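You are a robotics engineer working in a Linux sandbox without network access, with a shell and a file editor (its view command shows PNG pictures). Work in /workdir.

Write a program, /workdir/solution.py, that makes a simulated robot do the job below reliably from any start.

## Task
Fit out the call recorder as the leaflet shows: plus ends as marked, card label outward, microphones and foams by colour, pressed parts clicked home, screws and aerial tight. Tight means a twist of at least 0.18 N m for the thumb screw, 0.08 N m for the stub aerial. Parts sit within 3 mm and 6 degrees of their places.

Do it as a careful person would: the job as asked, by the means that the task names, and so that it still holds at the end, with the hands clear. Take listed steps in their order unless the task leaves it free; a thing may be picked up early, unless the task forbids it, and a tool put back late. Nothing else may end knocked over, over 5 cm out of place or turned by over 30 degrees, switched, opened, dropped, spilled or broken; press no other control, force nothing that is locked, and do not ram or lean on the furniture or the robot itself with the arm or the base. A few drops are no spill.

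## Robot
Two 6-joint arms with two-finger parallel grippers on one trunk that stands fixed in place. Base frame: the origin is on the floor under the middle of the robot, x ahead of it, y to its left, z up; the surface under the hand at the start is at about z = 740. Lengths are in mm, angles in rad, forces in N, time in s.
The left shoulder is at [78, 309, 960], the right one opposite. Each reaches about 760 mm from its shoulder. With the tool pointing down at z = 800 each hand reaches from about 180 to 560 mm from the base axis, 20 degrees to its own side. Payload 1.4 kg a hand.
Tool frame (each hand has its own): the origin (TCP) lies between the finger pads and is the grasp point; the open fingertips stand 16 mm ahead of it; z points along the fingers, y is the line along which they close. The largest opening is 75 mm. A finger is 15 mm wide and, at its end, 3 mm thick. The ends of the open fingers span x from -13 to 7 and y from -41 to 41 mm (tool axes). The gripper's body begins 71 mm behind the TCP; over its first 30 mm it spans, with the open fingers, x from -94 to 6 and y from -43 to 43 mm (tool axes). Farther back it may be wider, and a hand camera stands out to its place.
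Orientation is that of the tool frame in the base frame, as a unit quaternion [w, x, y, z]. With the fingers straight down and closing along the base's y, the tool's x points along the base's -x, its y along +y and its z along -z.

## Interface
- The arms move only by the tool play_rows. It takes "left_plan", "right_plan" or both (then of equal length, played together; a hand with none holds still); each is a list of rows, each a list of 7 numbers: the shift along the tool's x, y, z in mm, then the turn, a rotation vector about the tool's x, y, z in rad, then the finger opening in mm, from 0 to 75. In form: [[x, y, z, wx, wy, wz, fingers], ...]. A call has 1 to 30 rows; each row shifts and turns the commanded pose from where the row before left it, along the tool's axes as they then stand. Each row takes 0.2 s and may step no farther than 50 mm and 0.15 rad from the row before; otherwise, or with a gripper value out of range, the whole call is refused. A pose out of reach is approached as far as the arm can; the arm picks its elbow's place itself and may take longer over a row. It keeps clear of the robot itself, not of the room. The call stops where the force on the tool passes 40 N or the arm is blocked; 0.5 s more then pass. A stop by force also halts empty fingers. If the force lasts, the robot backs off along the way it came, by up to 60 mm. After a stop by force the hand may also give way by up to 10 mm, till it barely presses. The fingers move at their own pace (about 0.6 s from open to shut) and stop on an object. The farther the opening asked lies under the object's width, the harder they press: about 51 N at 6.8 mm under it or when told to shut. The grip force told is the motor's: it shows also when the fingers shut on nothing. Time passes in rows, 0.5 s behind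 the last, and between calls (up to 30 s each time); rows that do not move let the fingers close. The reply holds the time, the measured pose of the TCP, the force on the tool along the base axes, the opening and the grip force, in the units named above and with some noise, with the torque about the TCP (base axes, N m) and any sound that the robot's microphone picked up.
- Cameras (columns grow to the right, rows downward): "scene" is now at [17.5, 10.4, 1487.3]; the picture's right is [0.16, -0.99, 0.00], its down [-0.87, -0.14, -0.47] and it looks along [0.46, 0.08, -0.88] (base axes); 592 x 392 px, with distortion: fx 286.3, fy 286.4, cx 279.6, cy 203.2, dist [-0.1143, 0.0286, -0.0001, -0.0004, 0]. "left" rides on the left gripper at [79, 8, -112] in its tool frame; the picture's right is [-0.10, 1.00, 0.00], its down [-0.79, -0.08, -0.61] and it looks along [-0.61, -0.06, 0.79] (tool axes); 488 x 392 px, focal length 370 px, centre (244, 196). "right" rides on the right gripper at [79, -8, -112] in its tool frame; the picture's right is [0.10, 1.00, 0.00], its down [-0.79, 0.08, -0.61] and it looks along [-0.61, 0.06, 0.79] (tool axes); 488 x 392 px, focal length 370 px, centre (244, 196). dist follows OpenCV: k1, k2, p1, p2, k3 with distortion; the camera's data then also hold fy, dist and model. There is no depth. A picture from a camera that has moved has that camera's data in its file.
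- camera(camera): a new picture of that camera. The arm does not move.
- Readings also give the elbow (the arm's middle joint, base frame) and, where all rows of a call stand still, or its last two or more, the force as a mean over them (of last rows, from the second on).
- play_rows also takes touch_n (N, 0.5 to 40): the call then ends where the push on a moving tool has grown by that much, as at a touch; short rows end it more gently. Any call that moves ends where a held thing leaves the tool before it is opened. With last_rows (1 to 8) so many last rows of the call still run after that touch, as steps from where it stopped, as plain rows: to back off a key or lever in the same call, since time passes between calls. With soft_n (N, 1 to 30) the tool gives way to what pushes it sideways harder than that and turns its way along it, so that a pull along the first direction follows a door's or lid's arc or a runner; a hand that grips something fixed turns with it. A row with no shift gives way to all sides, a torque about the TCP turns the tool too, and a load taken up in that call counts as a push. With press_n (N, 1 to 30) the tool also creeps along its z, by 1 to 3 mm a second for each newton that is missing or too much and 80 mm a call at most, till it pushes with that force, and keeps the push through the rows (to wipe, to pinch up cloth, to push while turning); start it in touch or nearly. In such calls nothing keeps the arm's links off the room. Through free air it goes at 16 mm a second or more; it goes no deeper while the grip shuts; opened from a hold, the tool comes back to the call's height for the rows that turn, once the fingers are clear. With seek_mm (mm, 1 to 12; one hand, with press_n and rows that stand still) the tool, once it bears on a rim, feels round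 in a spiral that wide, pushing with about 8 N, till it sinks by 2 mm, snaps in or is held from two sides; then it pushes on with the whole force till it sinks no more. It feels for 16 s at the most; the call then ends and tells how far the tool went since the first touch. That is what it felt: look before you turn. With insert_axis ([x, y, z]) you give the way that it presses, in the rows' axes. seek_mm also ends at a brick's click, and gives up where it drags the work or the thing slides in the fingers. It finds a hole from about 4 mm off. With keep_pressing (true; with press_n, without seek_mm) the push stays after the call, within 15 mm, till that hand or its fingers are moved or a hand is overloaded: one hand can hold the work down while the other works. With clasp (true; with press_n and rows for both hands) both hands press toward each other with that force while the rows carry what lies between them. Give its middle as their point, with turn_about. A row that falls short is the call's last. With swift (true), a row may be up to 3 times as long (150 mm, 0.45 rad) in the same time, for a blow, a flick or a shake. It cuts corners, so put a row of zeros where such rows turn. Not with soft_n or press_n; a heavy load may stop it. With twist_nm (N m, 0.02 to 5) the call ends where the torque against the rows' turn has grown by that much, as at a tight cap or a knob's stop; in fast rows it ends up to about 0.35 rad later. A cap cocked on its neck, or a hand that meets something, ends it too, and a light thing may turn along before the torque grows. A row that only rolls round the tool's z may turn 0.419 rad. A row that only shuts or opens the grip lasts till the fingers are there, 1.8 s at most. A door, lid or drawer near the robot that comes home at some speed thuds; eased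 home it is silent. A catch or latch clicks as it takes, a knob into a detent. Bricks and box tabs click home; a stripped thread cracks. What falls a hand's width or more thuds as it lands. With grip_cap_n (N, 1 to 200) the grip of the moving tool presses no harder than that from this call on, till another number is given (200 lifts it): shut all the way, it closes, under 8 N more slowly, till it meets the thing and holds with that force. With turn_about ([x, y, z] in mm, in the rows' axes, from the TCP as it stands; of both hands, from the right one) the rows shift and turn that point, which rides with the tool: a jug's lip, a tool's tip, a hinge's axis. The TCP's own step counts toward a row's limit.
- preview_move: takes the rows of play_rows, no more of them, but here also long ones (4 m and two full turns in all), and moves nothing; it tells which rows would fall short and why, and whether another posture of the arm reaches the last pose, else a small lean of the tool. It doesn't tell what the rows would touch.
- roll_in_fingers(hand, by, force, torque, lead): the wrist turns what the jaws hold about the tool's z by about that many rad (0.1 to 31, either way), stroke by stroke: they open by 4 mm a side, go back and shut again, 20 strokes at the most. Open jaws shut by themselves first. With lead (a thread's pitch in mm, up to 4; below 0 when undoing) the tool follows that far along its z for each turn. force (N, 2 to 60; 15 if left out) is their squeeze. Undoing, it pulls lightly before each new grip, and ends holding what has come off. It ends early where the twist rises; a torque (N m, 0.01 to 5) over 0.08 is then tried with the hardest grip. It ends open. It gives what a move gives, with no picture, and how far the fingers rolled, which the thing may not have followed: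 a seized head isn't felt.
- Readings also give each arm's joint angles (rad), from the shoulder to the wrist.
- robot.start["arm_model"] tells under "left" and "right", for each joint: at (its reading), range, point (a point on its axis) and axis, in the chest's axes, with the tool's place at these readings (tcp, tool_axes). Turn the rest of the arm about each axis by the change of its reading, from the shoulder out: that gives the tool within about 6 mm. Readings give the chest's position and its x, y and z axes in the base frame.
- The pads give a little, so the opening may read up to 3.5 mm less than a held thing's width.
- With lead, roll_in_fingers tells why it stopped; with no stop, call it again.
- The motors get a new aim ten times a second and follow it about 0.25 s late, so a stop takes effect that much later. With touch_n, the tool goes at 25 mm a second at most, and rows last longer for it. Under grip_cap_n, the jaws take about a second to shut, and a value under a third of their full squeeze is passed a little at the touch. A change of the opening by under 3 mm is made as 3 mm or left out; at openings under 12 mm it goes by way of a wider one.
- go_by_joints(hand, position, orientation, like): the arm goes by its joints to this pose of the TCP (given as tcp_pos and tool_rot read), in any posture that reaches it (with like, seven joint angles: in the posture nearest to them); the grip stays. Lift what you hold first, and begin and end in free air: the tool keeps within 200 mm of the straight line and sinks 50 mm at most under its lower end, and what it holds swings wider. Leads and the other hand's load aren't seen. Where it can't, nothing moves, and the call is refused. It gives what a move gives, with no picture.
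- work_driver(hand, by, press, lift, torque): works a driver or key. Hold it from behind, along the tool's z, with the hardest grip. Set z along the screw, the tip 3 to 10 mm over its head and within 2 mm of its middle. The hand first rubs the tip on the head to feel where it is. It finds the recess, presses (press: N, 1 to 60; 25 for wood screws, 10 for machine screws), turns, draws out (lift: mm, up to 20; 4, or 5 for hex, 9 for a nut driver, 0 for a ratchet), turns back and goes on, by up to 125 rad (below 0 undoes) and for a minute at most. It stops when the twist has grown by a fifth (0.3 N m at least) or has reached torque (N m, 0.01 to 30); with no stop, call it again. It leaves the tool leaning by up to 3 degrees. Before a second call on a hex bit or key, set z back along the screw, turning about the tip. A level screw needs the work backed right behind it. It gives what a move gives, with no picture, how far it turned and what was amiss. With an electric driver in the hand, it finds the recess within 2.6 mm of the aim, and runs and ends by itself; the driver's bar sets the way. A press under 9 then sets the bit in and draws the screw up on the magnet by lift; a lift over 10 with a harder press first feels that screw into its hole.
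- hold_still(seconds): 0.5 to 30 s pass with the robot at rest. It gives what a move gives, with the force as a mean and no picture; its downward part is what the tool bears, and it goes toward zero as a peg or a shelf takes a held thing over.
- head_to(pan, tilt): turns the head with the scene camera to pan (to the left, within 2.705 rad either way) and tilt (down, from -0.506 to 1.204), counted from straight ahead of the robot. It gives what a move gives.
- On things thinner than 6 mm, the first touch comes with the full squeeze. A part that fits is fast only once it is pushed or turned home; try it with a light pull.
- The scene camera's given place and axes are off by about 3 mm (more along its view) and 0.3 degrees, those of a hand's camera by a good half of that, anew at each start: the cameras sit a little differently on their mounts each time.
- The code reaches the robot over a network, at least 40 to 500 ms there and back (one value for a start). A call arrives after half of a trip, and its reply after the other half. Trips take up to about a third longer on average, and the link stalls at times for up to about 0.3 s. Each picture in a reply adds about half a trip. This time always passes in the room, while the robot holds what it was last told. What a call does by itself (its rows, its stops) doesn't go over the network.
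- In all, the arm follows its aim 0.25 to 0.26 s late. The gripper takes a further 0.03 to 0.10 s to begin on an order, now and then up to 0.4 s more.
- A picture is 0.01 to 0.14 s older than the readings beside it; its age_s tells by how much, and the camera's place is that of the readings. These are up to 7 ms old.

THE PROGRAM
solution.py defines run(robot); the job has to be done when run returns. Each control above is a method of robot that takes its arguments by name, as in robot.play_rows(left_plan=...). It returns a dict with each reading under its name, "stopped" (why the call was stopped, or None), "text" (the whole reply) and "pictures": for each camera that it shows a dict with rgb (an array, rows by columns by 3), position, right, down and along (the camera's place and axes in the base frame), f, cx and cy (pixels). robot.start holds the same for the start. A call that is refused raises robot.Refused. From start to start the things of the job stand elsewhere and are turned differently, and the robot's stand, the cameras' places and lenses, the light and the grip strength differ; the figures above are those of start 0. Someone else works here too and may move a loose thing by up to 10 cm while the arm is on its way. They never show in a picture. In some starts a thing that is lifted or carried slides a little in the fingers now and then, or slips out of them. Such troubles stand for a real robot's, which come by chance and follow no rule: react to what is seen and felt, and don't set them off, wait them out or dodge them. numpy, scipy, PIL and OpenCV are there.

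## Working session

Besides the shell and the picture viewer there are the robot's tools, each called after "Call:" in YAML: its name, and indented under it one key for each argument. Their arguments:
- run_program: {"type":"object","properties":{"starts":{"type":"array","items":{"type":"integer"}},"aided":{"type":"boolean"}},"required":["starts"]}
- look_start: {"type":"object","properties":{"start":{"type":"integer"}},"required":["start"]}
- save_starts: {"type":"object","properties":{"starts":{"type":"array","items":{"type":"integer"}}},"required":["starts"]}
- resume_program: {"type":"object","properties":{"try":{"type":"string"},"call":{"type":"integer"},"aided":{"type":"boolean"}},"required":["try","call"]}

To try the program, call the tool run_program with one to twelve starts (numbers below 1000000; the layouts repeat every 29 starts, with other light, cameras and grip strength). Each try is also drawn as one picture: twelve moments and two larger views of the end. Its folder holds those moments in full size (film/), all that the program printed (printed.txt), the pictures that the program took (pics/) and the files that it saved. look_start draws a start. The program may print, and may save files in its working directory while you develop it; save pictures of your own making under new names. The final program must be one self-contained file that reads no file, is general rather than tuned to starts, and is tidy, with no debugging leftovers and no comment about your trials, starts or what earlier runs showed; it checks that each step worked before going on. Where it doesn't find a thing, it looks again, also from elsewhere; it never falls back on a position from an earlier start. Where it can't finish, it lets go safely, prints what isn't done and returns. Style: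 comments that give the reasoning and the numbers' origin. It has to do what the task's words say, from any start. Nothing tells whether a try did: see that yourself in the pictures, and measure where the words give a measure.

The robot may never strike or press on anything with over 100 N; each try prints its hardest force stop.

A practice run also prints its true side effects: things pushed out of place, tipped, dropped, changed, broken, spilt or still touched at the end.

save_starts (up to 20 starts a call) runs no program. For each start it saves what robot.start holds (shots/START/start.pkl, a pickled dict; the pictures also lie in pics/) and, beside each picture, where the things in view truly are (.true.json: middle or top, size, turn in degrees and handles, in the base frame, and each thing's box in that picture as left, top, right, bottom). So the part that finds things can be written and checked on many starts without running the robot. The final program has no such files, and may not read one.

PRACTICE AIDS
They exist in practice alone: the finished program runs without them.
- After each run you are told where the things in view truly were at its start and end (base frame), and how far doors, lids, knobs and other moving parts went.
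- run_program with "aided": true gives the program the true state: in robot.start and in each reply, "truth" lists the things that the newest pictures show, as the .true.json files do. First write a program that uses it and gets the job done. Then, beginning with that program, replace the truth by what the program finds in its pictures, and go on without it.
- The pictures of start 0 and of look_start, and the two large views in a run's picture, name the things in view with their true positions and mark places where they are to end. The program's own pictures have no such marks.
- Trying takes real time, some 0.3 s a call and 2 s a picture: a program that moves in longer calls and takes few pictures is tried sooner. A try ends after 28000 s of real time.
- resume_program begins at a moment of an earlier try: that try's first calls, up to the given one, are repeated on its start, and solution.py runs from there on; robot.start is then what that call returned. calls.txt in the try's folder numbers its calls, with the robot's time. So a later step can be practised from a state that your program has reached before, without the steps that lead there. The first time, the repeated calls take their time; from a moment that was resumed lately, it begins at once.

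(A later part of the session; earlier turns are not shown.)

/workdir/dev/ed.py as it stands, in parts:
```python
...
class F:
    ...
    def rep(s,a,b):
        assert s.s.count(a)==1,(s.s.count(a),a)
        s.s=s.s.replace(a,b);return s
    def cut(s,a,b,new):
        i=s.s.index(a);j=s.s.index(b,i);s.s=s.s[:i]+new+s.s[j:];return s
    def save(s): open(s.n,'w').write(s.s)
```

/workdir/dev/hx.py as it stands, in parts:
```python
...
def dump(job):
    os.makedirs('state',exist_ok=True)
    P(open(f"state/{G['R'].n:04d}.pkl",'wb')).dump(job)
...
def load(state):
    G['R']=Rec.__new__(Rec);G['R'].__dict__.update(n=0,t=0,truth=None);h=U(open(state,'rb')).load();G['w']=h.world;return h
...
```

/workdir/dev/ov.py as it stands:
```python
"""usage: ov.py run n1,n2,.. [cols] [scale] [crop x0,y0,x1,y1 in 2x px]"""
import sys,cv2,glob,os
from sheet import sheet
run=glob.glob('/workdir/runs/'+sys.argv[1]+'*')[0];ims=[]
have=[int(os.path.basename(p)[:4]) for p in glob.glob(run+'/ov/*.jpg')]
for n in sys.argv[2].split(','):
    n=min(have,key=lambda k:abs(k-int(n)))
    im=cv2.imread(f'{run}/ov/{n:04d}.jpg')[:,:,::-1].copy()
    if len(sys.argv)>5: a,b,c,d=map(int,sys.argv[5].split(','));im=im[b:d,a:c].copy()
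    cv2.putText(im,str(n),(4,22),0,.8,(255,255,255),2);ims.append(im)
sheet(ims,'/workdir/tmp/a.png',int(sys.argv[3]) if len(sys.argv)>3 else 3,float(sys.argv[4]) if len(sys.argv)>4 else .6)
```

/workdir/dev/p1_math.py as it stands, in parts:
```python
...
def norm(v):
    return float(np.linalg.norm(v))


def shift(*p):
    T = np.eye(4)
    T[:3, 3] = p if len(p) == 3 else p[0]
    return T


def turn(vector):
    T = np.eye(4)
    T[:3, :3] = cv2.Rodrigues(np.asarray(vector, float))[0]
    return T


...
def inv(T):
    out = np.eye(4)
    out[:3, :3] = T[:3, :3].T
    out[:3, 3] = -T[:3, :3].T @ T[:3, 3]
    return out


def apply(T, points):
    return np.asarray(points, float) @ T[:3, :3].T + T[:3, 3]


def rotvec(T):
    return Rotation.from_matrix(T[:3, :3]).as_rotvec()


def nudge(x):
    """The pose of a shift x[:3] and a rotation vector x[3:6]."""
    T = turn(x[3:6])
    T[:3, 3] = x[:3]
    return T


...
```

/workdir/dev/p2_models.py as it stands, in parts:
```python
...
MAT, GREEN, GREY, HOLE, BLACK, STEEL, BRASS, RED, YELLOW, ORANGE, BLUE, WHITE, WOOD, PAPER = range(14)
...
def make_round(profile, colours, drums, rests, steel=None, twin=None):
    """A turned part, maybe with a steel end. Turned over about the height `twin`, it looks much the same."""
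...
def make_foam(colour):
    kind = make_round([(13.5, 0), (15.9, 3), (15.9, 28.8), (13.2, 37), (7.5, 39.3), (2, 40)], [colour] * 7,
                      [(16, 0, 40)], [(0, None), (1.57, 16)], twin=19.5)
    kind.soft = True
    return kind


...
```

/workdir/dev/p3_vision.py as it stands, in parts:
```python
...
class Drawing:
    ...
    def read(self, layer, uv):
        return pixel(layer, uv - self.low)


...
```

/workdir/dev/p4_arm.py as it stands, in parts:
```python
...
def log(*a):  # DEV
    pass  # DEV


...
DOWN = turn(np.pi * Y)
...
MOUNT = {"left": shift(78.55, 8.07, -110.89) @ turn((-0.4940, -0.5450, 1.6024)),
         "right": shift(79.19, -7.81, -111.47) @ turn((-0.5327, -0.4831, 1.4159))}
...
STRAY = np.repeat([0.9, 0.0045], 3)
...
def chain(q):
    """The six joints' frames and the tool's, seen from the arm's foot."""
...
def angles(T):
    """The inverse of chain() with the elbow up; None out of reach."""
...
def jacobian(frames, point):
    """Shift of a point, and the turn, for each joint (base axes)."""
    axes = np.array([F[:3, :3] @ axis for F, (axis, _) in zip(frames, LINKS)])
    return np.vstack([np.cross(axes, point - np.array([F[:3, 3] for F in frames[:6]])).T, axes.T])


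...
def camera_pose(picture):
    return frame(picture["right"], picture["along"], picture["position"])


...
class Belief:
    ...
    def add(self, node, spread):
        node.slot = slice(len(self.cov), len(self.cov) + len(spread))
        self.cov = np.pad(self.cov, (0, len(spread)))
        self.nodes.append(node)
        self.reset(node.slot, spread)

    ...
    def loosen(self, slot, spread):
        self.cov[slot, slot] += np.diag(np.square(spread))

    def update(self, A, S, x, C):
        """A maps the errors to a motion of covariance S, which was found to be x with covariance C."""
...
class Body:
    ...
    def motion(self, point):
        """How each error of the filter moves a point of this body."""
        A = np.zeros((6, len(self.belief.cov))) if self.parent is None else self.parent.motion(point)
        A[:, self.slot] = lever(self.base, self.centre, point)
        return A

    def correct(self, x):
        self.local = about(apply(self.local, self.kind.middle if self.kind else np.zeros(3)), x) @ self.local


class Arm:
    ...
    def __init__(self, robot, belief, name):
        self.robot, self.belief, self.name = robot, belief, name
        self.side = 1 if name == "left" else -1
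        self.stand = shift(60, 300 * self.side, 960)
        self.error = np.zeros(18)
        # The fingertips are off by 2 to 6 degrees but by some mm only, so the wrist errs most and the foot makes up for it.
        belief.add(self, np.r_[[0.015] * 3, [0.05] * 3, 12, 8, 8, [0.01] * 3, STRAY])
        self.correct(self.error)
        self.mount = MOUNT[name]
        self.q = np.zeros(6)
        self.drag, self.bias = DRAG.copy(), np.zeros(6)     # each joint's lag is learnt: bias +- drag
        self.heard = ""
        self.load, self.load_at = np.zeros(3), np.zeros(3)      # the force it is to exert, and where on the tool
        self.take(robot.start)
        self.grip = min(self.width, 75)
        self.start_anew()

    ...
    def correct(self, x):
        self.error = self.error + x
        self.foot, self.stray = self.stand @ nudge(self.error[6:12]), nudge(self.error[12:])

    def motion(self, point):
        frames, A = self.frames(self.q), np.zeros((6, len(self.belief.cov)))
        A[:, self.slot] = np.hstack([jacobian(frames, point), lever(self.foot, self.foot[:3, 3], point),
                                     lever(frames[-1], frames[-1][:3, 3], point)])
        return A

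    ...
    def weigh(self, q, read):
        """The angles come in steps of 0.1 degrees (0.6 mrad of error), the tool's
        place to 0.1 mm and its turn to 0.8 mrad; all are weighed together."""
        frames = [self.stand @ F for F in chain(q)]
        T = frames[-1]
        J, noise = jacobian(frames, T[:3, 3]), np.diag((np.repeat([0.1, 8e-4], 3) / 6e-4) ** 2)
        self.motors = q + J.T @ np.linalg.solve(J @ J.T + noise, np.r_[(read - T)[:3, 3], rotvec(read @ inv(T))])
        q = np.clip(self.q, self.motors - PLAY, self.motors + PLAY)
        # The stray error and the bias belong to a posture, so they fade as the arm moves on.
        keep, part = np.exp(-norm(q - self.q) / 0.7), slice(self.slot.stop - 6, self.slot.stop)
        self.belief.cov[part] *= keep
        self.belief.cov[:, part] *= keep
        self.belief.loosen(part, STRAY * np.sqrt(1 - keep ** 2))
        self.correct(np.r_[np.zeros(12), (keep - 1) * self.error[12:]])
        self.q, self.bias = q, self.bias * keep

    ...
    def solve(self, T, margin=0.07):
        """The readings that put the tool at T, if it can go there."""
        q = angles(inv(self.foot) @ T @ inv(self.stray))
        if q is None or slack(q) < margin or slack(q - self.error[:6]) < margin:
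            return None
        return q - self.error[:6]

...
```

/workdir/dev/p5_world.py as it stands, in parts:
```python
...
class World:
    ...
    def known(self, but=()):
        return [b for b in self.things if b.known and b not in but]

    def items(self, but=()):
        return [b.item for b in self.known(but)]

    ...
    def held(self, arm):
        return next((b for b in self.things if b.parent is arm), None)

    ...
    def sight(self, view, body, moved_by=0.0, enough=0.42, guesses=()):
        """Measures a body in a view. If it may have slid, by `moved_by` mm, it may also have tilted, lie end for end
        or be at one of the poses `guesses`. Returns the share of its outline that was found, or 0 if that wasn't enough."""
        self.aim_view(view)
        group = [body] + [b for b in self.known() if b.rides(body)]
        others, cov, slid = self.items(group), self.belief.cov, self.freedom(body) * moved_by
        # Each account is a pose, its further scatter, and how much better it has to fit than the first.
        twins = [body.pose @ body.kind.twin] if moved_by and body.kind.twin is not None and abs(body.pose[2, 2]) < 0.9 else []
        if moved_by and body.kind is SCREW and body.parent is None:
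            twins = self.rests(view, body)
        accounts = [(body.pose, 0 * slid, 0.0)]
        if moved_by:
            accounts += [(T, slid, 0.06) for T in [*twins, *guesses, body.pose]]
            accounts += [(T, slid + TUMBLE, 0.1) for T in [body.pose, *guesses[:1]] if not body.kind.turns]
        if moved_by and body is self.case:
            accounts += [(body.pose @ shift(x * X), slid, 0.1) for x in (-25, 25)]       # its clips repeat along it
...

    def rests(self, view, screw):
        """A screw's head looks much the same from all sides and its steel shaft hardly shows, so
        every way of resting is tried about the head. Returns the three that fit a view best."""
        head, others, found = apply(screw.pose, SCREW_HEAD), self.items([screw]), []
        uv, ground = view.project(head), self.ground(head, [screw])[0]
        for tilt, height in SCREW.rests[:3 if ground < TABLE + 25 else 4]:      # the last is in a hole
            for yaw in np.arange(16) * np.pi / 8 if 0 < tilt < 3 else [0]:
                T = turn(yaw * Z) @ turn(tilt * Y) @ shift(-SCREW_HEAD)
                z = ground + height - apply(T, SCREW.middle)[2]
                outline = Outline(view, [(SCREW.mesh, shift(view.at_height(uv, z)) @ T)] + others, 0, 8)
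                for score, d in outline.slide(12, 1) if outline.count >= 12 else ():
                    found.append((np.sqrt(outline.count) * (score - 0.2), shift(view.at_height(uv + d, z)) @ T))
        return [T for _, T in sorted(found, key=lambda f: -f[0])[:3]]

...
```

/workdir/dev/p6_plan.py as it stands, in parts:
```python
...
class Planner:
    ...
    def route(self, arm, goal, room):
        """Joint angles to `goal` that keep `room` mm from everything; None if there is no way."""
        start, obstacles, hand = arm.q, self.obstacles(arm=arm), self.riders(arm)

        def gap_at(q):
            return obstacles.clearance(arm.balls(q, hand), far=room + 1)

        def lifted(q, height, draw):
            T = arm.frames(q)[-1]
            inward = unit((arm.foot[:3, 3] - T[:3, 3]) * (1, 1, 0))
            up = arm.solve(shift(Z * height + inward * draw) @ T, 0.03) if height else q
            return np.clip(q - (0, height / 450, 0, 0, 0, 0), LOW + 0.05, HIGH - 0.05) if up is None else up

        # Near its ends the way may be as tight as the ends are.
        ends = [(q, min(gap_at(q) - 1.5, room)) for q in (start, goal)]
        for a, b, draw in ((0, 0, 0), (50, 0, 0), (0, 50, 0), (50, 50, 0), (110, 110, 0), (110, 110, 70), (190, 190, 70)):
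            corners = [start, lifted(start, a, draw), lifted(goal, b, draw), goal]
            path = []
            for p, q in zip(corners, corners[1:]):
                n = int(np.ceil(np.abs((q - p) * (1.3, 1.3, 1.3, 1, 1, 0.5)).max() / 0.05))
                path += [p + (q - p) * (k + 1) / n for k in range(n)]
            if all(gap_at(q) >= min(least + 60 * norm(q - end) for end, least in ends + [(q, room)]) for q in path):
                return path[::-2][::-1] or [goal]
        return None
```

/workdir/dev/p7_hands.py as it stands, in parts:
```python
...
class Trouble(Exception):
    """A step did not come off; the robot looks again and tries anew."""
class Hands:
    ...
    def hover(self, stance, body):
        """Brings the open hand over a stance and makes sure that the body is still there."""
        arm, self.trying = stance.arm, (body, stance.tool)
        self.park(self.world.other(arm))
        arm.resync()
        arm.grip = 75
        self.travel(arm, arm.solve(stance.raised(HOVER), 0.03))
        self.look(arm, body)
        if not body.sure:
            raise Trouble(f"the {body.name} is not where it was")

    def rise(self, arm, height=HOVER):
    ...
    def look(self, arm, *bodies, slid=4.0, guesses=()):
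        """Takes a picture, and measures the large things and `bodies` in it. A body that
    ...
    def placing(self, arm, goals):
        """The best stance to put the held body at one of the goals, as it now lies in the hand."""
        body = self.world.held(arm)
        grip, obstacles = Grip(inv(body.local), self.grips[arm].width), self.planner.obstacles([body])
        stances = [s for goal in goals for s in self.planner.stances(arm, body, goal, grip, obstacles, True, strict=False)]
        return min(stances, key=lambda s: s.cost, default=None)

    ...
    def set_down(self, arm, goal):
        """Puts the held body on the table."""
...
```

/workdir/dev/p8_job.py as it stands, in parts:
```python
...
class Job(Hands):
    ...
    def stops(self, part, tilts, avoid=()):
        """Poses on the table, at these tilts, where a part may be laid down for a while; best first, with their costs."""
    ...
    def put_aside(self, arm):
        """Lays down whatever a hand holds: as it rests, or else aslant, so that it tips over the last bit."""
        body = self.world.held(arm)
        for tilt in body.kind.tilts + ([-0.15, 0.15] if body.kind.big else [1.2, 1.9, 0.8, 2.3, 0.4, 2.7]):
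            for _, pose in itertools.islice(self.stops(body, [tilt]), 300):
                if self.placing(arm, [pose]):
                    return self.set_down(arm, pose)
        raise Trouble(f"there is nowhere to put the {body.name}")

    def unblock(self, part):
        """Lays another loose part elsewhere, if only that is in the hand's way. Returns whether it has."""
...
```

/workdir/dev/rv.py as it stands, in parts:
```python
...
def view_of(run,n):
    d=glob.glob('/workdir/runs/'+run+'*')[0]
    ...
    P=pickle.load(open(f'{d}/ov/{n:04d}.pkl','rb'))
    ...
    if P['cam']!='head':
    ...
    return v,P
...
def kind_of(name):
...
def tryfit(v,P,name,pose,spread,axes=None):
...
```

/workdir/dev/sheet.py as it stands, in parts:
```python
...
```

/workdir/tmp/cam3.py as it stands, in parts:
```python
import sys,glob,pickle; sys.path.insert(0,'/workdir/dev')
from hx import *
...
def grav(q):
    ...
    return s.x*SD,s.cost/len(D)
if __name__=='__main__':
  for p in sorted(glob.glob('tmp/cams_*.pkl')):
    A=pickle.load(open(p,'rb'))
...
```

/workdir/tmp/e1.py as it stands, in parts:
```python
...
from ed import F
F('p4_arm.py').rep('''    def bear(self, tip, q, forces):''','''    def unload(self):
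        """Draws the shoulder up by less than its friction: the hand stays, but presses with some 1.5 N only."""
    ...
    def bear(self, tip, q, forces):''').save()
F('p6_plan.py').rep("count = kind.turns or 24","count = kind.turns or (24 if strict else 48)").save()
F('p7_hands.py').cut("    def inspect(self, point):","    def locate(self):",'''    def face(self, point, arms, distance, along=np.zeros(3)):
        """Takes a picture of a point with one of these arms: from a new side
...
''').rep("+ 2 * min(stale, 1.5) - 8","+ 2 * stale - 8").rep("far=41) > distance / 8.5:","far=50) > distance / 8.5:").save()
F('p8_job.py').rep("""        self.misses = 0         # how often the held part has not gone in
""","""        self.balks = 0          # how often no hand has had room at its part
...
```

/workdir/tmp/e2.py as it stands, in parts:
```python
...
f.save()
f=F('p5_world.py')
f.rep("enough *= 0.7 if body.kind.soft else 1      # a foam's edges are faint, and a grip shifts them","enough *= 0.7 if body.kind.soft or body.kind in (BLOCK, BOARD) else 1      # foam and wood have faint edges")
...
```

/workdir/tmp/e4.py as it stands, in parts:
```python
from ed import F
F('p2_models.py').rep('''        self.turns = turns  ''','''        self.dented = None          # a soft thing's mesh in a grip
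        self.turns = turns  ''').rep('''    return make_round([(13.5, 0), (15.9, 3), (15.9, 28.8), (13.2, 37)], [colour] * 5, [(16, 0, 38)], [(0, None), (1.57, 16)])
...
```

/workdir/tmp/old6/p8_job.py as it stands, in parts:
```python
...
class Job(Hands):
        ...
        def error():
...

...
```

```bash
cd /workdir && cat > tmp/cam5.py <<'E'
import sys,glob,pickle; sys.path.insert(0,'/workdir/dev')
from hx import *
from cam3 import grav
def m_foot(q,x): return nudge(x[6:12])@chain(q+x[:6])[-1]
def m_rad(q,x): return nudge(np.r_[0,0,0,x[9:12]])@shift(apply(turn(q[0]*Z),x[6:9]))@chain(q+x[:6])[-1]
def m_blend(q,x):
    T=chain(q+x[:6])[-1];T[:3,3]=chain(q)[-1][:3,3]*(1-x[12])+x[12]*T[:3,3];return nudge(x[6:12])@T
def m_both(q,x): return shift(apply(turn(q[0]*Z),x[12:15]))@m_foot(q,x)
def m_jac(q,x):
    F=chain(q+x[:6]);d=F[-1][:3,3]-chain(q)[-1][:3,3];J=jacobian(F,F[-1][:3,3])*np.array([1,1,1,200,200,200])[:,None]
    dq=-J.T@np.linalg.solve(J@J.T+np.eye(6)*(20+x[13])**2,np.r_[d*(1-x[12]),0,0,0])
    return nudge(x[6:12])@chain(q+x[:6]+dq)[-1]
B=[.05]*6+[15]*3+[.02]*3
M=dict(foot=(m_foot,B),rad=(m_rad,B),blend=(m_blend,B+[.5]),both=(m_both,B+[15]*3),jac=(m_jac,B+[.5,20]))
def fitm(D,m,SD,its=4):
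    SD=np.array(SD);x=np.zeros(len(SD))
    W=[np.linalg.cholesky(np.linalg.inv(4*np.linalg.inv(d['H'])+np.diag(np.repeat([.7,.003],3)**2))).T for d in D]
    def res(x): return np.array([w@gap(d['pose'],d['stand']@m(d['q'],x*SD)@d['mount']) for d,w in zip(D,W)])
    for it in range(its):
        r=res(x)
        if it<3: J=np.array([(res(x+e)-r).ravel()/1e-4 for e in np.eye(len(x))*1e-4]).T
        w=np.repeat(1/np.sqrt(1+(r**2).sum(1)/10),6) if it else np.ones(r.size)
        x-=np.linalg.solve(J.T@(J*w[:,None])+np.eye(len(x)),J.T@(w*r.ravel())+x)
    r=res(x);return x*SD,np.mean(10*(np.sqrt(1+(r**2).sum(1)/10)-1))
def sets():
  for p in sorted(glob.glob('tmp/cams_*.pkl')):
    A=pickle.load(open(p,'rb'))
    for c in('left','right'):
        D=[d for d in A if d['cam']==c]
        if len(D)>=15: yield p[9:-4]+' '+c,D[:45]
if __name__=='__main__':
  for name,D in sets():
        r={k:fitm(D,*u) for k,u in M.items()}
        print(name,len(D),*[f'{k} {v[1]:.1f}' for k,v in r.items()],(r['foot'][0][3:6]*1e3).round(0),r['both'][0][[6,7,8,12,13,14]].round(0),r['blend'][0][12].round(2),flush=True)
E
OMP_NUM_THREADS=1 timeout 570 python tmp/cam5.py
```

```text
024_start59 left 25 foot 3.8 rad 8.5 blend 3.9 both 3.6 jac 84.3 [ 31.  23. -30.] [10. -2. -1. -2.  1. -1.] 1.01
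024_start59 right 24 foot 5.2 rad 16.6 blend 5.2 both 5.0 jac 11.8 [-80.  47.  47.] [-19.  -0.   3.  -1.  -3.   3.] 0.86
025_start60 right 18 foot 3.1 rad 5.5 blend 3.1 both 3.1 jac 118.4 [15. 11. 88.] [ 4.  6.  0. -1. -3.  0.] 1.09
025_start64 left 40 foot 4.8 rad 10.1 blend 4.5 both 4.5 jac 6.4 [-52.  19.  10.] [-10.  -1.   2.  -3.  -0.   2.] 0.74
025_start64 right 24 foot 5.2 rad 5.4 blend 5.1 both 4.8 jac 6.4 [-30.  30. -13.] [-5.  0.  1. -4. -2.  1.] 0.58
025_start66 left 24 foot 5.0 rad 6.5 blend 5.4 both 4.6 jac 9.3 [  0. -25.   4.] [ 6.  2.  1. -2.  4.  1.] 0.98
025_start66 right 22 foot 6.8 rad 25.2 blend 6.6 both 5.6 jac 36.1 [124.  26.   2.] [27. -0. -2. -7. -3. -2.] 1.14
025_start68 left 27 foot 3.2 rad 8.1 blend 3.7 both 3.0 jac 26.6 [-23.  11. -50.] [-8. -2. -1. -3.  1. -1.] 0.73
029_start69 left 25 foot 3.8 rad 6.1 blend 3.8 both 3.7 jac 7.8 [-16. -64.  -2.] [-5.  3. -0. -2.  0. -0.] 1.05
029_start69 right 33 foot 3.8 rad 4.3 blend 3.8 both 3.8 jac 6.7 [ -0. -25.  28.] [ 1.  3.  1. -0.  0.  1.] 1.04
029_start71 left 18 foot 3.0 rad 3.9 blend 3.1 both 3.0 jac 25.1 [-24.  38.  49.] [-5. -2.  2. -1.  2.  2.] 0.96
029_start71 right 34 foot 4.2 rad 7.1 blend 3.9 both 4.1 jac 20.3 [-38.  27.  83.] [-8. -0.  1. -2. -1.  1.] 0.79
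029_start76 left 45 foot 2.9 rad 3.1 blend 2.8 both 2.8 jac 9.0 [-13. -35. -82.] [-2. -1.  1. -2.  1.  1.] 1.21
029_start77 left 37 foot 4.0 rad 10.8 blend 4.2 both 3.7 jac 19.8 [-60.   2.  -1.] [-16.   2.   1.  -3.   2.   1.] 0.84
029_start77 right 38 foot 4.0 rad 4.9 blend 4.1 both 4.0 jac 6.3 [32. 18. 33.] [ 5. -1. -1. -1.  0. -1.] 0.96
029_start79 left 25 foot 4.2 rad 8.1 blend 4.1 both 4.0 jac 9.4 [ 39. -47. -21.] [ 9. -0. -1. -2. -0. -1.] 1.06
029_start79 right 25 foot 3.6 rad 4.4 blend 3.6 both 3.4 jac 13.0 [-21.  51.  -9.] [-2. -3.  2. -2.  2.  2.] 1.02
029_start82 left 16 foot 5.4 rad 10.6 blend 5.3 both 5.1 jac 11.9 [ 51. -10.   7.] [12.  2. -1. -3.  2. -1.] 1.17
029_start82 right 45 foot 4.5 rad 4.9 blend 4.4 both 4.4 jac 6.4 [-12.   9. -47.] [-2. -2.  1. -1. -1.  1.] 0.8
029_start86 left 34 foot 4.3 rad 8.9 blend 4.1 both 3.8 jac 39.2 [ 37.   1. -60.] [10. -5.  0. -4.  1.  0.] 1.17
029_start86 right 15 foot 4.2 rad 4.1 blend 4.3 both 4.1 jac 5.9 [19.  3. 46.] [ 0. -0.  0. -1. -1.  0.] 0.89
032_start80 right 26 foot 19.8 rad 34.6 blend 18.3 both 14.4 jac 47.6 [164. -36.  40.] [ 30.   5.  -3. -20.  -2.  -3.] 1.25
```

```bash
cd /workdir && cat > tmp/cam6.py <<'E'
from cam5 import *
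R=[]
for name,D in sets():
    x,c=fitm(D,*M['foot'])
    out=[]
    for d in D:
        T=d['stand']@m_foot(d['q'],x);U=d['pose']@inv(d['mount']);S=turn(-d['q'][0]*Z)[:3,:3]
        e=np.r_[S@(U-T)[:3,3],S@rotvec(U@inv(T))*1e3];R.append((name,d['q'],e,x))
        if d['q'][2]<-.55: out.append(f"({d['q'][2]:.2f}: {e[0]:.0f} {e[2]:.0f} {e[4]:.0f})")
    print(name,(x[1:4]*1e3).round(0),*out[:9],flush=True)
pickle.dump(R,open('tmp/resid.pkl','wb'))
E
OMP_NUM_THREADS=1 timeout 570 python tmp/cam6.py
```

```text
024_start59 left [ 8. 10. 31.] (-0.82: -2 -2 7)
024_start59 right [ 15.   1. -80.] (-0.78: 3 -2 3) (-0.83: 4 -3 0) (-0.85: 5 -7 5)
025_start60 right [ 8.  5. 15.] (-0.77: -0 -1 5) (-0.59: 1 -0 4) (-0.80: 1 -1 -1)
025_start64 left [ 17.   2. -52.] (-0.61: -2 -3 -4) (-0.67: -3 -1 12) (-0.57: -2 -3 0) (-0.61: -2 -0 1)
025_start64 right [ 16.   4. -30.] (-0.59: 1 -1 3) (-0.65: -2 1 28)
025_start66 left [24. 19.  0.] (-0.62: 1 -1 0)
025_start66 right [ 11.  -4. 124.] (-0.73: -0 -1 2) (-0.56: -3 -2 4)
025_start68 left [ 22.  -6. -23.] (-0.65: -3 -2 1) (-0.84: -0 -1 5) (-0.69: 1 -1 -7)
029_start69 left [  5.  -8. -16.]
029_start69 right [ 5.  2. -0.] (-0.57: -0 -1 4) (-0.80: 1 -1 -5) (-0.75: 1 1 27)
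029_start71 left [ 24.   4. -24.] (-0.85: 1 -1 -4) (-0.68: -1 -1 5) (-0.64: 1 -0 2)
029_start71 right [ 14.   2. -38.] (-0.81: -2 -0 -2) (-0.58: 2 -0 4) (-0.73: 1 -0 -5) (-0.61: -2 -2 1) (-0.62: -0 -1 21) (-0.56: -0 1 -2) (-0.63: -1 0 11) (-0.65: 2 1 -3)
029_start76 left [ 13.   7. -13.] (-0.69: -1 1 -3) (-0.59: -2 1 7)
029_start77 left [ 10.  -7. -60.] (-0.67: -1 -0 3) (-0.59: -2 -3 1) (-0.70: -0 -2 10)
029_start77 right [27. -9. 32.] (-0.72: -0 0 2) (-0.66: 1 0 3) (-0.95: 4 -2 115) (-0.66: 1 -0 13) (-0.81: -3 3 8) (-0.69: -1 -1 1) (-0.63: 1 -2 -4) (-0.83: 1 -1 11)
029_start79 left [17. -2. 39.] (-0.56: -0 0 -0) (-0.65: 2 -2 -5) (-0.86: -1 -0 2) (-0.59: -1 -0 4) (-0.68: -0 -1 1) (-0.65: -2 -2 2)
029_start79 right [ 12.   6. -21.] (-0.56: -1 0 3) (-0.66: -0 -1 -3) (-0.63: 1 -2 -8) (-0.97: 0 1 4)
029_start82 left [10. -0. 51.] (-0.64: 1 -1 3) (-0.90: -5 -3 -11) (-0.63: 2 0 9) (-0.87: -0 -0 -2)
029_start82 right [  9.   0. -12.] (-0.73: -0 -1 10) (-0.90: 1 -1 3) (-0.72: -0 -3 -19)
029_start86 left [19.  4. 37.] (-0.75: -3 -1 5) (-0.84: -1 -0 0) (-0.73: -0 -0 -1) (-0.65: 0 1 6) (-0.88: -2 -1 -3) (-0.91: 0 1 4)
029_start86 right [ 27. -15.  19.]
032_start80 right [ 28. -24. 164.] (-0.75: -16 -2 12) (-0.80: -17 -2 20) (-0.81: -18 -3 12) (-0.58: -12 -2 7) (-0.79: -14 1 -19)
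```

```bash
cd /workdir && cat > tmp/cam7.py <<'E'
from cam5 import *
A=pickle.load(open('tmp/cams_032_start80.pkl','rb'))
D=[d for d in A if d['cam']=='right' and d['n']!=223]
def m_sc(q,x): return m_foot(q*(1+x[12:18]),x)
def m_gr(q,x): return m_foot(q+grav(q)*x[12:18],x)
def m_tool(q,x): return m_foot(q,x)@nudge(x[12:18])
W=[.3]*6+[100]*3+[.1]*3
for k,m,S in(('foot',m_foot,W),('sc',m_sc,W+[.1]*6),('gr',m_gr,W+[.02]*3+[.1]*3),('tool',m_tool,W+[30]*3+[.1]*3)):
    x,c=fitm(D,m,S,8);print(k,round(c,1),(x[:6]*1e3).round(0),x[6:9].round(0),(x[9:12]*1e3).round(0),x[12:].round(3))
x,c=fitm(D,m_foot,W,8)
for d in sorted(D,key=lambda d:d['q'][2]):
    T=d['stand']@m_foot(d['q'],x);U=d['pose']@inv(d['mount']);S=turn(-d['q'][0]*Z)[:3,:3]
    print(d['n'],d['q'].round(2),(d['stand']@chain(d['q'])[-1])[:3,3].round(0),(U-d['stand']@chain(d['q'])[-1])[:3,3].round(0),(S@(U-T)[:3,3]).round(0),(S@rotvec(U@inv(T))*1e3).round(0))
E
OMP_NUM_THREADS=1 timeout 570 python tmp/cam7.py
```

```text
foot 18.5 [  7.  23. -19. 161. -35.  39.] [26.  3. -9.] [  4. -18.  -0.] []
sc 15.0 [  9.   5.   2. 138. -36.  36.] [28.  2. -7.] [  4. -12.   1.] [-0.    0.01 -0.02 -0.01 -0.01 -0.  ]
gr 16.6 [  7. -28.   0. 167. -35.  38.] [ 29.   3. -12.] [  4. -14.   0.] [ 0.    0.   -0.    0.01  0.01  0.04]
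tool 17.4 [  7.  21. -18. 164. -34.  34.] [ 26.   3. -10.] [  3. -17.   0.] [-0.89 -2.17 -0.82  0.   -0.   -0.  ]
211 [-0.08  1.12 -0.81 -0.47 -0.31 -1.53] [ 604. -352.  816.] [-30.   5. -12.] [-19.  -0.  -3.] [ 1. 14. -4.]
200 [-0.    1.13 -0.8  -0.46 -0.05  1.53] [ 600. -353.  813.] [-24.  -0.  -9.] [-19.  -1.  -3.] [18. 21. -3.]
320 [-0.09  1.14 -0.79 -0.38 -0.65 -1.78] [ 577. -415.  810.] [-23.  10.  -4.] [-15.   4.   1.] [ 19. -17.  -8.]
190 [-0.18  1.1  -0.75 -0.46 -0.05 -1.94] [ 606. -366.  814.] [-27.  12. -14.] [-17.   0.  -3.] [ 2. 14. -4.]
257 [ 0.66  1.13 -0.58 -0.38  0.47 -0.96] [344.  54. 799.] [ -9. -21.  -3.] [-12.   7.  -3.] [-0.  8.  7.]
253 [ 1.17  0.85 -0.19 -0.71 -0.19  1.12] [296.  79. 801.] [ 22. -30.  -4.] [-1. -4. -3.] [11. -4.  2.]
82 [ 1.02  0.38 -0.18 -0.97  0.06  0.9 ] [ 353.  129. 1022.] [ 17. -33. -27.] [-7. -8. -1.] [ 28. -22.  -1.]
127 [ 1.03  0.38 -0.16 -0.96  0.06 -0.03] [ 309.  133. 1004.] [ 16. -29. -25.] [-3. -4.  0.] [10. -3.  7.]
28 [ 0.28  0.62 -0.15 -1.21  0.07  1.71] [ 633. -168.  942.] [ -5.  -5. -27.] [-7.  3. -1.] [ 7.  4. -0.]
22 [-0.17  0.49 -0.14 -0.78  0.06  1.74] [ 551. -417.  950.] [ -6.   6. -18.] [-2.  0.  1.] [ 4.  4. -6.]
19 [-0.42  0.41 -0.11 -0.42  0.05 -0.03] [ 394. -440.  942.] [-1. 14. -0.] [5. 4. 1.] [-10.  -4.  -7.]
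9 [ 0.36  0.38 -0.09 -0.29  0.02 -0.  ] [ 363. -181.  951.] [  1. -14.   4.] [ 4. -1.  0.] [  2. -16.  -2.]
186 [-0.02  0.46 -0.07 -0.82 -0.   -1.81] [ 558. -265.  944.] [ -6.   1. -21.] [-0.  0. -0.] [ 7.  6. -7.]
196 [-0.12  0.37  0.08 -0.88  0.04 -0.01] [ 481. -342.  917.] [ -5.   3. -13.] [ 2.  1. -1.] [-1. -4. -8.]
31 [-0.92  0.24  0.09 -0.48  0.02  1.78] [ 258. -625.  957.] [ 13.  29. -10.] [3. 8. 2.] [-4. -6. -0.]
468 [ 0.42  0.45  0.12 -0.68 -0.06  1.51] [ 445. -188.  881.] [  4. -13.  -4.] [ 4. -2.  1.] [-1. -7. -1.]
297 [ 0.15  0.48  0.16 -0.8   0.03 -1.48] [ 456. -192.  859.] [-8. -6. -8.] [-0. -0.  2.] [-1. -2. -1.]
40 [ 0.24  0.51  0.26 -0.91  0.04 -0.36] [ 405. -194.  821.] [ -5. -11.  -1.] [-0. -1.  2.] [ -2. -10.  -1.]
488 [-0.26  0.47  0.26 -0.87  0.04  1.53] [ 430. -438.  837.] [-1. 11. -4.] [2. 4. 3.] [-6. -5. -1.]
419 [-0.1   0.41  0.28 -0.84  0.02  1.35] [ 432. -377.  852.] [-1.  6. -3.] [3. 4. 3.] [-6.  3.  1.]
528 [ 0.75  0.09  0.51 -0.69  0.01  0.64] [ 272. -137.  891.] [ 11. -25.  -0.] [ 1. -4. -0.] [  4. -12.   3.]
398 [ 0.63  0.15  0.53 -0.8   0.04 -0.02] [ 276. -135.  871.] [  6. -24.   1.] [ 1. -4.  1.] [-0. -7. -2.]
51 [ 0.39  0.33  0.54 -1.02  0.06 -0.69] [ 332. -147.  821.] [ -1. -17.  -6.] [ 0. -3. -2.] [-1. -8. -2.]
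293 [-0.09  0.18  0.89 -1.95  1.    0.71] [ 430. -207.  887.] [ 12.   1. -26.] [ 1. -1. -1.] [ 4.  2. -4.]
394 [-0.14  0.35  0.93 -1.11  0.91 -1.22] [ 280. -172.  851.] [ 7.  5. -4.] [1. 1. 0.] [-11. -12.  -2.]
```

```bash
cd /workdir && cat > tmp/cam8.py <<'E'
import sys,json; sys.path.insert(0,'/workdir/dev')
from hx import *
R=pickle.load(open('tmp/resid.pkl','rb'));X={r[0]:r[3] for r in R}
E=[]
for name,x in X.items():
    run,c=name.split();stand=shift(60,300*(1 if c=='left' else -1),960)
    q=angles(inv(stand)@camera_pose(json.load(open(f'runs/{run}/pics/000_{c}.json')))@inv(MOUNT[c]))
    f=lambda q:((nudge(x[6:12])@chain(q+x[:6])[-1])-chain(q)[-1])[:3,3]
    e=[f(q)]+[f(angles(shift(r,0,z-960)@DOWN)) for r,z in((250,950),(350,800))];E.append(np.r_[e[0],e[1],e[2],x[:6]*1e3,x[9:12]*1e3])
    print(name,q.round(2),*[a.round(0) for a in e])
E=np.array(E);print(E.mean(0).round(1));print(E.std(0).round(1))
E
python tmp/cam8.py
```

```text
024_start59 left [ 0.49  0.09  0.22 -0.3   0.01 -0.48] [ 0. -3.  1.] [-1.  1.  1.] [-0.  1.  2.]
024_start59 right [ 0.32  0.29 -0.04 -0.25 -0.01 -0.32] [-2.  7.  2.] [0. 1. 3.] [-0. -0.  2.]
025_start60 right [ 0.06 -0.05  0.35 -0.31 -0.01 -0.06] [-1.  1.  1.] [-1.  1.  1.] [-1. -0.  2.]
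025_start64 left [-0.16  0.06  0.03 -0.1  -0.01  0.15] [ 1. -1.  2.] [1. 1. 2.] [0. 1. 2.]
025_start64 right [-0.3   0.12  0.18 -0.28 -0.    0.29] [ 0. -1.  0.] [-0.  1.  1.] [-1.  1.  1.]
025_start66 left [-0.45  0.11  0.08 -0.2  -0.01  0.45] [0. 2. 0.] [ 1. -0.  1.] [-1.  0.  2.]
025_start66 right [ 0.54  0.26 -0.   -0.27  0.01 -0.53] [  1. -16.   2.] [-3. -1.  4.] [-3. -3.  4.]
025_start68 left [-0.47  0.14 -0.06 -0.09  0.01  0.46] [-2. -2. -0.] [-1.  2.  0.] [1. 1. 0.]
029_start69 left [ 0.33  0.11  0.18 -0.28  0.   -0.33] [ 1. -1.  1.] [ 0. -3.  2.] [ 2. -1.  2.]
029_start69 right [ 0.19  0.1   0.2  -0.3   0.01 -0.19] [ 1. -2.  2.] [ 0. -2.  2.] [ 1. -1.  2.]
029_start71 left [ 0.25  0.13  0.18 -0.29  0.01 -0.24] [-1.  2.  2.] [0. 1. 1.] [-1.  0.  1.]
029_start71 right [ 0.08 -0.03  0.34 -0.31  0.01 -0.08] [-0.  0.  1.] [ 0. -1.  1.] [-0. -1.  1.]
029_start76 left [-0.21  0.31 -0.06 -0.26 -0.01  0.2 ] [-2. -0.  1.] [-1. -0.  1.] [-1.  1.  1.]
029_start77 left [ 0.49  0.1   0.05 -0.15  0.   -0.48] [-2.  9.  2.] [-1.  2.  1.] [0. 2. 1.]
029_start77 right [-0.66  0.09  0.05 -0.14 -0.01  0.65] [ 0.  2. -1.] [-1. -1.  1.] [-0. -1.  1.]
029_start79 left [ 0.42  0.11  0.19 -0.29  0.   -0.41] [ 2. -6.  0.] [-0. -3.  1.] [-0. -0.  1.]
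029_start79 right [ 0.42  0.07  0.06 -0.14  0.01 -0.42] [-1.  4.  2.] [1. 2. 2.] [-0. -0.  2.]
029_start82 left [-0.82  0.39 -0.17 -0.23  0.01  0.81] [ 0. 10. -1.] [-1.  1.  2.] [-1.  1.  2.]
029_start82 right [-0.33  0.22  0.05 -0.28  0.    0.35] [ 0. -1.  1.] [0. 0. 2.] [-0. -0.  1.]
029_start86 left [ 0.66  0.08  0.1  -0.17  0.01 -0.65] [-0. -6. -0.] [-2.  0.  1.] [-2.  1.  1.]
029_start86 right [ 0.54  0.26  0.01 -0.27  0.01 -0.53] [-1. -2.  1.] [-0. -2.  3.] [ 0. -2.  2.]
032_start80 right [-1.01  0.02  0.28 -0.31 -0.01  1.01] [ 4. 26. -1.] [-7. -3.  5.] [-6. -2.  3.]
[ -0.    1.    0.8  -0.7  -0.1   1.8  -0.7  -0.2   1.7  -1.3  15.6  -0.5   6.5   3.3   5.5   0.3 -15.3  -0.2]
[ 1.4  7.6  1.1  1.6  1.6  1.1  1.5  1.2  0.7  7.2  7.   8.7 55.  30.2 43.2  3.   6.1  1.2]
```

```bash
cd /workdir && cat dev/ed.py; sed -n '/^class Mesh/,/^def /p' dev/p1_math.py; python dev/ov.py 032_start76 371,375,378,391,394,403 3 0.45
```

```text
"""dev: tiny edit helper"""
class F:
    def __init__(s,name): s.n='/workdir/dev/'+name;s.s=open(s.n).read()
    def rep(s,a,b):
        assert s.s.count(a)==1,(s.s.count(a),a)
        s.s=s.s.replace(a,b);return s
    def cut(s,a,b,new):
        i=s.s.index(a);j=s.s.index(b,i);s.s=s.s[:i]+new+s.s[j:];return s
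    def save(s): open(s.n,'w').write(s.s)
class Mesh:
    """Convex coloured faces. Faces that are not 'sure' hide what lies behind
    them, but their edges are not looked for in a picture."""

    def __init__(self):
        self.faces, self.colour, self.sure = [], [], []
        self.stub = 0       # a shorter edge counts as if it were this many px long

    def face(self, points, colour, sure=True):
        self.faces.append(np.asarray(points, float))
        self.colour.append(colour)
        self.sure.append(sure)

    def loft(self, rings, colours, sure=True):
        """Skin over rings (anticlockwise seen from the last one). One colour
        for each band; the two ends come first and last. None leaves it out."""
        rings = np.asarray(rings, float)
        if colours[0] is not None:
            self.face(rings[0][::-1], colours[0], sure)
        for a, b, colour in zip(rings, rings[1:], colours[1:]):
            for i in range(len(a) if colour is not None else 0):
                self.face([a[i - 1], a[i], b[i], b[i - 1]], colour, sure)
        if colours[-1] is not None:
            self.face(rings[-1], colours[-1], sure)

    def box(self, xs, ys, zs, colour, sure=True):
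        (x0, x1), (y0, y1) = sorted(xs), sorted(ys)
        self.loft([[(x0, y0, z), (x1, y0, z), (x1, y1, z), (x0, y1, z)] for z in zs], [colour] * 3, sure)

    def lathe(self, profile, colours, centre=(0, 0), sure=True):
        """A body of revolution from (radius, height) pairs."""
        self.loft([circle(r, (*centre, z)) for r, z in profile], colours, sure)

    def patch(self, xs, ys, z, colour, sure=True):
        (x0, x1), (y0, y1) = sorted(xs), sorted(ys)
        self.face([(x0, y0, z), (x1, y0, z), (x1, y1, z), (x0, y1, z)], colour, sure)

    def done(self, creases=False):
        """Finds the edges. Without `creases` only outlines and borders between
        colours count, since shading is hard to foresee on small round things."""
        self.colour = np.array(self.colour)
        self.points = np.vstack(self.faces)
        self.start = np.cumsum([0] + [len(f) for f in self.faces])
        self.normal = unit([np.cross(f, np.roll(f, -1, 0)).sum(0) for f in self.faces])
        owners = {}
        for k, f in enumerate(self.faces):
            keys = [tuple(p) for p in f.round(3)]
            for i in range(len(f) if self.sure[k] else 0):
                edge = (self.start[k] + (i - 1) % len(f), self.start[k] + i)
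                owners.setdefault(frozenset((keys[i - 1], keys[i])), [edge]).append(k)
        self.edge = np.array([o[0] for o in owners.values()], int).reshape(-1, 2)
        self.sides = np.array([(o[1], o[-1]) for o in owners.values()], int).reshape(-1, 2)
        a, b = self.sides.T
        self.sharp = ((a == b) | (self.colour[a] != self.colour[b])
                      | (creases & ((self.normal[a] * self.normal[b]).sum(1) < 0.8)))
        return self

    def dots(self, step):
        """About one point for each `step` squared of the surface: its place, its
        normal times the area it stands for, and its colour."""
        corners, owner = zip(*[(f[[0, i, i + 1]], k) for k, f in enumerate(self.faces) for i in range(1, len(f) - 1)])
        a, b, c = np.array(corners).transpose(1, 0, 2)
        total = np.cumsum(np.linalg.norm(np.cross(b - a, c - a), axis=1) / 2)
        n = int(total[-1] / step ** 2)
        k = np.searchsorted(total, (np.arange(n) + 0.5) * total[-1] / n)
        s, t = (np.arange(n)[:, None] * r % 1 for r in (0.7548777, 0.5698403))      # spread evenly
        points = a[k] + np.sqrt(s) * (b[k] - a[k] + t * (c[k] - b[k]))
        face = np.array(owner)[k]
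        return points, self.normal[face] * total[-1] / n, self.colour[face]
```

View /workdir/tmp/a.png

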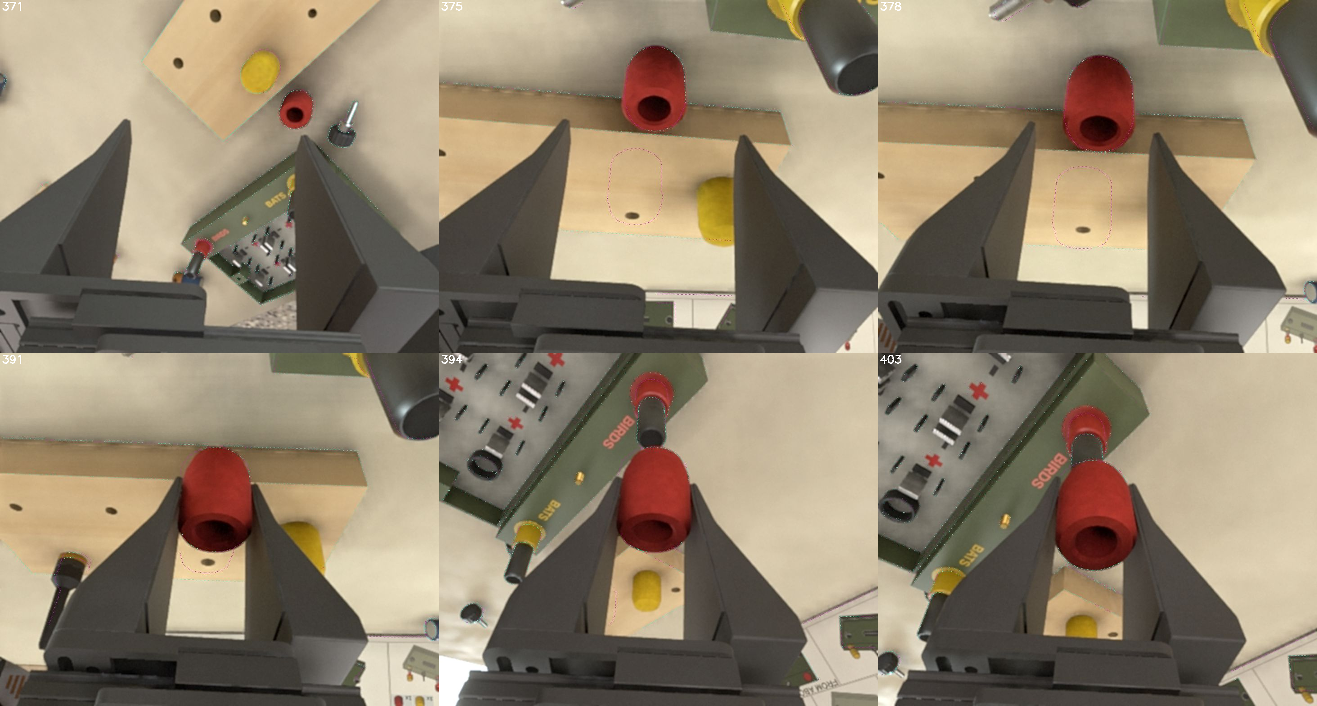

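```bash
cd /workdir && cat > tmp/e5.py <<'E'
import sys; sys.path.insert(0,'/workdir/dev')
from ed import F
F('p2_models.py').rep('''    kind = make_round([(13.5, 0), (15.9, 3), (15.9, 28.8), (13.2, 37), (7.5, 39.3), (2, 40)], [colour] * 7,
                      [(16, 0, 40)], [(0, None), (1.57, 16)], twin=19.5)''','''    kind = make_round([(8, 0), (13.5, 0), (15.9, 3), (15.9, 28.8), (13.2, 37), (7.5, 39.3), (2, 40)], [HOLE] + [colour] * 7,
                      [(16, 0, 40)], [(1.57, 16), (0, None), (np.pi, None)], twin=19.5)''').save()
F('p4_arm.py').cut('''        self.error = np.zeros(18)''','''        self.drag, self.bias''','''        # The errors' means and scatter were measured. The wrist errs most, by some degrees;
        # but with the arm straight ahead the fingertips lie within some mm of their reading.
        self.error, self.q = np.zeros(18), angles(shift(300, 0, -80) @ DOWN)
        belief.add(self, np.r_[0.012, 0.01, 0.012, 0.06, 0.04, 0.05, 16, 5, 4, 0.004, 0.008, 0.003, STRAY])
        self.correct(0.015 * (np.eye(18)[1] - np.eye(18)[10]))
        A = self.motion(self.pose[:3, 3])[:3]
        S = A @ belief.cov @ A.T
        belief.update(A, S, np.zeros(3), np.linalg.inv(np.linalg.inv(S) + np.eye(3) / 2.5 ** 2))
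        self.mount, self.astray = MOUNT[name], slice(self.slot.stop - 6, self.slot.stop)
''').rep('''        keep, part = np.exp(-norm(q - self.q) / 0.7), slice(self.slot.stop - 6, self.slot.stop)
        self.belief.cov[part] *= keep
        self.belief.cov[:, part] *= keep
        self.belief.loosen(part, STRAY''','''        keep = np.exp(-norm(q - self.q) / 0.7)
        self.belief.cov[self.astray] *= keep
        self.belief.cov[:, self.astray] *= keep
        self.belief.loosen(self.astray, STRAY''').save()
F('p5_world.py').rep('''        twins = [body.pose @ body.kind.twin] if moved_by and body.kind.twin is not None and abs(body.pose[2, 2]) < 0.9 else []''',
'''        twins = [body.pose @ body.kind.twin] if moved_by and body.kind.twin is not None and (abs(body.pose[2, 2]) < 0.9 or body.kind.soft) else []''').rep('''    def rests(self, view, screw):''','''    def realign(self, view, but):
        """A stretched arm can stray ten times as far as usual. Whether it has, the other things in its view tell."""
        shares = self.shares(view)
        self.belief.loosen(view.carrier.astray, 10 * STRAY)
        for body in sorted(self.known([self.leaflet, *but]), key=lambda b: -shares[b]):
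            if shares[body] > (0.1 if body.kind.big else 0.5) and body.parent is not view.carrier:
                self.sight(view, body, enough=0.5)

    def rests(self, view, screw):''').save()
F('p7_hands.py').rep('''        self.look(arm, body)
        if not body.sure:
            raise Trouble(f"the {body.name} is not where it was")
''','''        if not self.look(arm, body)[0] and not body.sure:
            view = self.world.look(arm)
            self.world.realign(view, [body])
            body.sure = bool(self.world.sight(view, body, 4))
            log("realigned", body.sure, arm.error[12:], view)
        if not body.sure:
            raise Trouble(f"the {body.name} is not where it was")
''').save()
F('p6_plan.py').rep('''        for a, b, draw in ((0, 0, 0), (50, 0, 0), (0, 50, 0), (50, 50, 0), (110, 110, 0), (110, 110, 70), (190, 190, 70)):
''','''        low, high = [(0, 0, 0), (50, 0, 0), (0, 50, 0), (50, 50, 0)], [(110, 110, 0), (110, 110, 70), (190, 190, 70)]
        load = self.world.held(arm)
        # A large thing sags in the grip, so it is carried over all the others if it can be.
        for a, b, draw in high + low if load and load.kind.big else low + high:
''').save()
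F('p8_job.py').rep('''        """Lays down whatever a hand holds: as it rests, or else aslant, so that it tips over the last bit."""
        body = self.world.held(arm)
        for tilt in body.kind.tilts + ([-0.15, 0.15] if body.kind.big else [1.2, 1.9, 0.8, 2.3, 0.4, 2.7]):
            for _, pose in itertools.islice(self.stops(body, [tilt]), 300):
                if self.placing(arm, [pose]):
                    return self.set_down(arm, pose)
''','''        """Lays down whatever a hand holds: as it rests, or else aslant, so that it tips over the last bit.
        If the fingertips stand out beyond it, it is let go a little higher."""
        body = self.world.held(arm)
        tilts = body.kind.tilts + ([-0.15, 0.15] if body.kind.big else [1.2, 1.9, 0.8, 2.3, 0.4, 2.7])
        for height, tilt in itertools.product((0, 8, 20), tilts):
            for _, pose in itertools.islice(self.stops(body, [tilt]), 300):
                if self.placing(arm, [shift(height * Z) @ pose]):
                    return self.set_down(arm, shift(height * Z) @ pose)
''').save()
E
python tmp/e5.py && grep -n "tilts\[0\]\|rests\[" dev/p*.py; cat > tmp/t9.py <<'E'
import sys; sys.path.insert(0,'/workdir/dev')
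from rv import *
def test(run,ns,name):
  for n in ns:
    v,P=view_of(run,n);T=P['things'][name];k=kind_of(name);out=[]
    for U in (T,T@k.twin):
        r=tryfit(v,P,name,U,[3,3,2,.03,.03,.01]);out.append(r and (round(r[0],2),r[1],round(r[1]*(r[0]-.2))))
    print(run,n,name,round(T[2,2],2),out)
test('032_start76',[371,375,378,391,394,398],'red foam')
test('032_start76',[21,371],'yellow foam')
for run in('032_start80','032_start86','031_start69'):
    import re
    for name in('red foam','yellow foam'):
        ns=[int(m) for m in re.findall(r'\[(\d+) \d+\] look .*'+name,open(f'runs/{run}/log.txt').read())]
        test(run,ns[:7:2],name)
E
python tmp/t9.py
```

```text
dev/p5_world.py:223:        for tilt, height in SCREW.rests[:3 if ground < TABLE + 25 else 4]:      # the last is in a hole
dev/p8_job.py:155:        tilts = {part.kind.tilts[0], min(part.kind.tilts, key=lambda tilt: abs(np.cos(tilt) - part.pose[2, 2]))}
032_start76 371 red foam 1.0 [(0.61, 86, 35), (0.68, 124, 60)]
032_start76 375 red foam 1.0 [(0.45, 179, 46), (0.55, 250, 87)]
032_start76 378 red foam 1.0 [(0.42, 204, 45), (0.5, 280, 84)]
032_start76 391 red foam 0.99 [(0.34, 133, 18), (0.23, 213, 7)]
032_start76 394 red foam 1.0 [(0.4, 134, 27), (0.32, 213, 26)]
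032_start76 398 red foam 1.0 [(0.53, 132, 43), (0.43, 214, 49)]
032_start76 21 yellow foam 1.0 [(0.44, 91, 22), (0.27, 128, 8)]
032_start76 371 yellow foam 1.0 [(0.44, 98, 23), (0.3, 141, 13)]
032_start80 419 red foam 1.0 [(0.83, 155, 97), (0.48, 221, 61)]
032_start80 439 red foam 1.0 [(0.63, 121, 52), (0.34, 197, 28)]
032_start80 446 red foam 1.0 [(0.39, 124, 24), (0.26, 199, 12)]
032_start80 468 red foam 1.0 [(0.68, 133, 63), (0.34, 208, 30)]
032_start80 485 yellow foam 1.0 [(0.61, 152, 63), (0.35, 218, 32)]
032_start80 496 yellow foam 1.0 [(0.38, 131, 23), (0.23, 202, 5)]
032_start80 503 yellow foam 1.0 [(0.47, 133, 36), (0.29, 200, 18)]
032_start80 528 yellow foam 1.0 [(0.74, 134, 72), (0.42, 198, 44)]
032_start86 343 red foam 1.0 [(0.85, 163, 107), (0.49, 232, 67)]
032_start86 359 red foam 1.0 [(0.68, 132, 63), (0.35, 206, 31)]
032_start86 368 red foam 1.0 [(0.55, 130, 46), (0.31, 205, 22)]
032_start86 393 red foam 1.0 [(0.71, 140, 72), (0.38, 205, 38)]
032_start86 413 yellow foam 1.0 [(0.61, 156, 64), (0.34, 222, 32)]
032_start86 433 yellow foam 1.0 [(0.36, 132, 21), (0.19, 208, -3)]
032_start86 441 yellow foam 1.0 [(0.51, 133, 41), (0.3, 208, 21)]
032_start86 460 yellow foam 1.0 [(0.78, 142, 82), (0.42, 207, 45)]
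031_start69 395 red foam 1.0 [(0.8, 164, 98), (0.46, 234, 61)]
031_start69 409 red foam 1.0 [(0.59, 117, 46), (0.34, 196, 27)]
031_start69 416 red foam 1.0 [(0.6, 119, 47), (0.35, 195, 29)]
031_start69 435 red foam 1.0 [(0.71, 145, 75), (0.37, 211, 36)]
031_start69 452 yellow foam 1.0 [(0.54, 156, 53), (0.31, 223, 24)]
031_start69 482 yellow foam 1.0 [(0.4, 131, 26), (0.24, 205, 8)]
031_start69 489 yellow foam 1.0 [(0.39, 130, 25), (0.23, 203, 6)]
031_start69 508 yellow foam 1.0 [(0.68, 137, 65), (0.39, 204, 39)]
```

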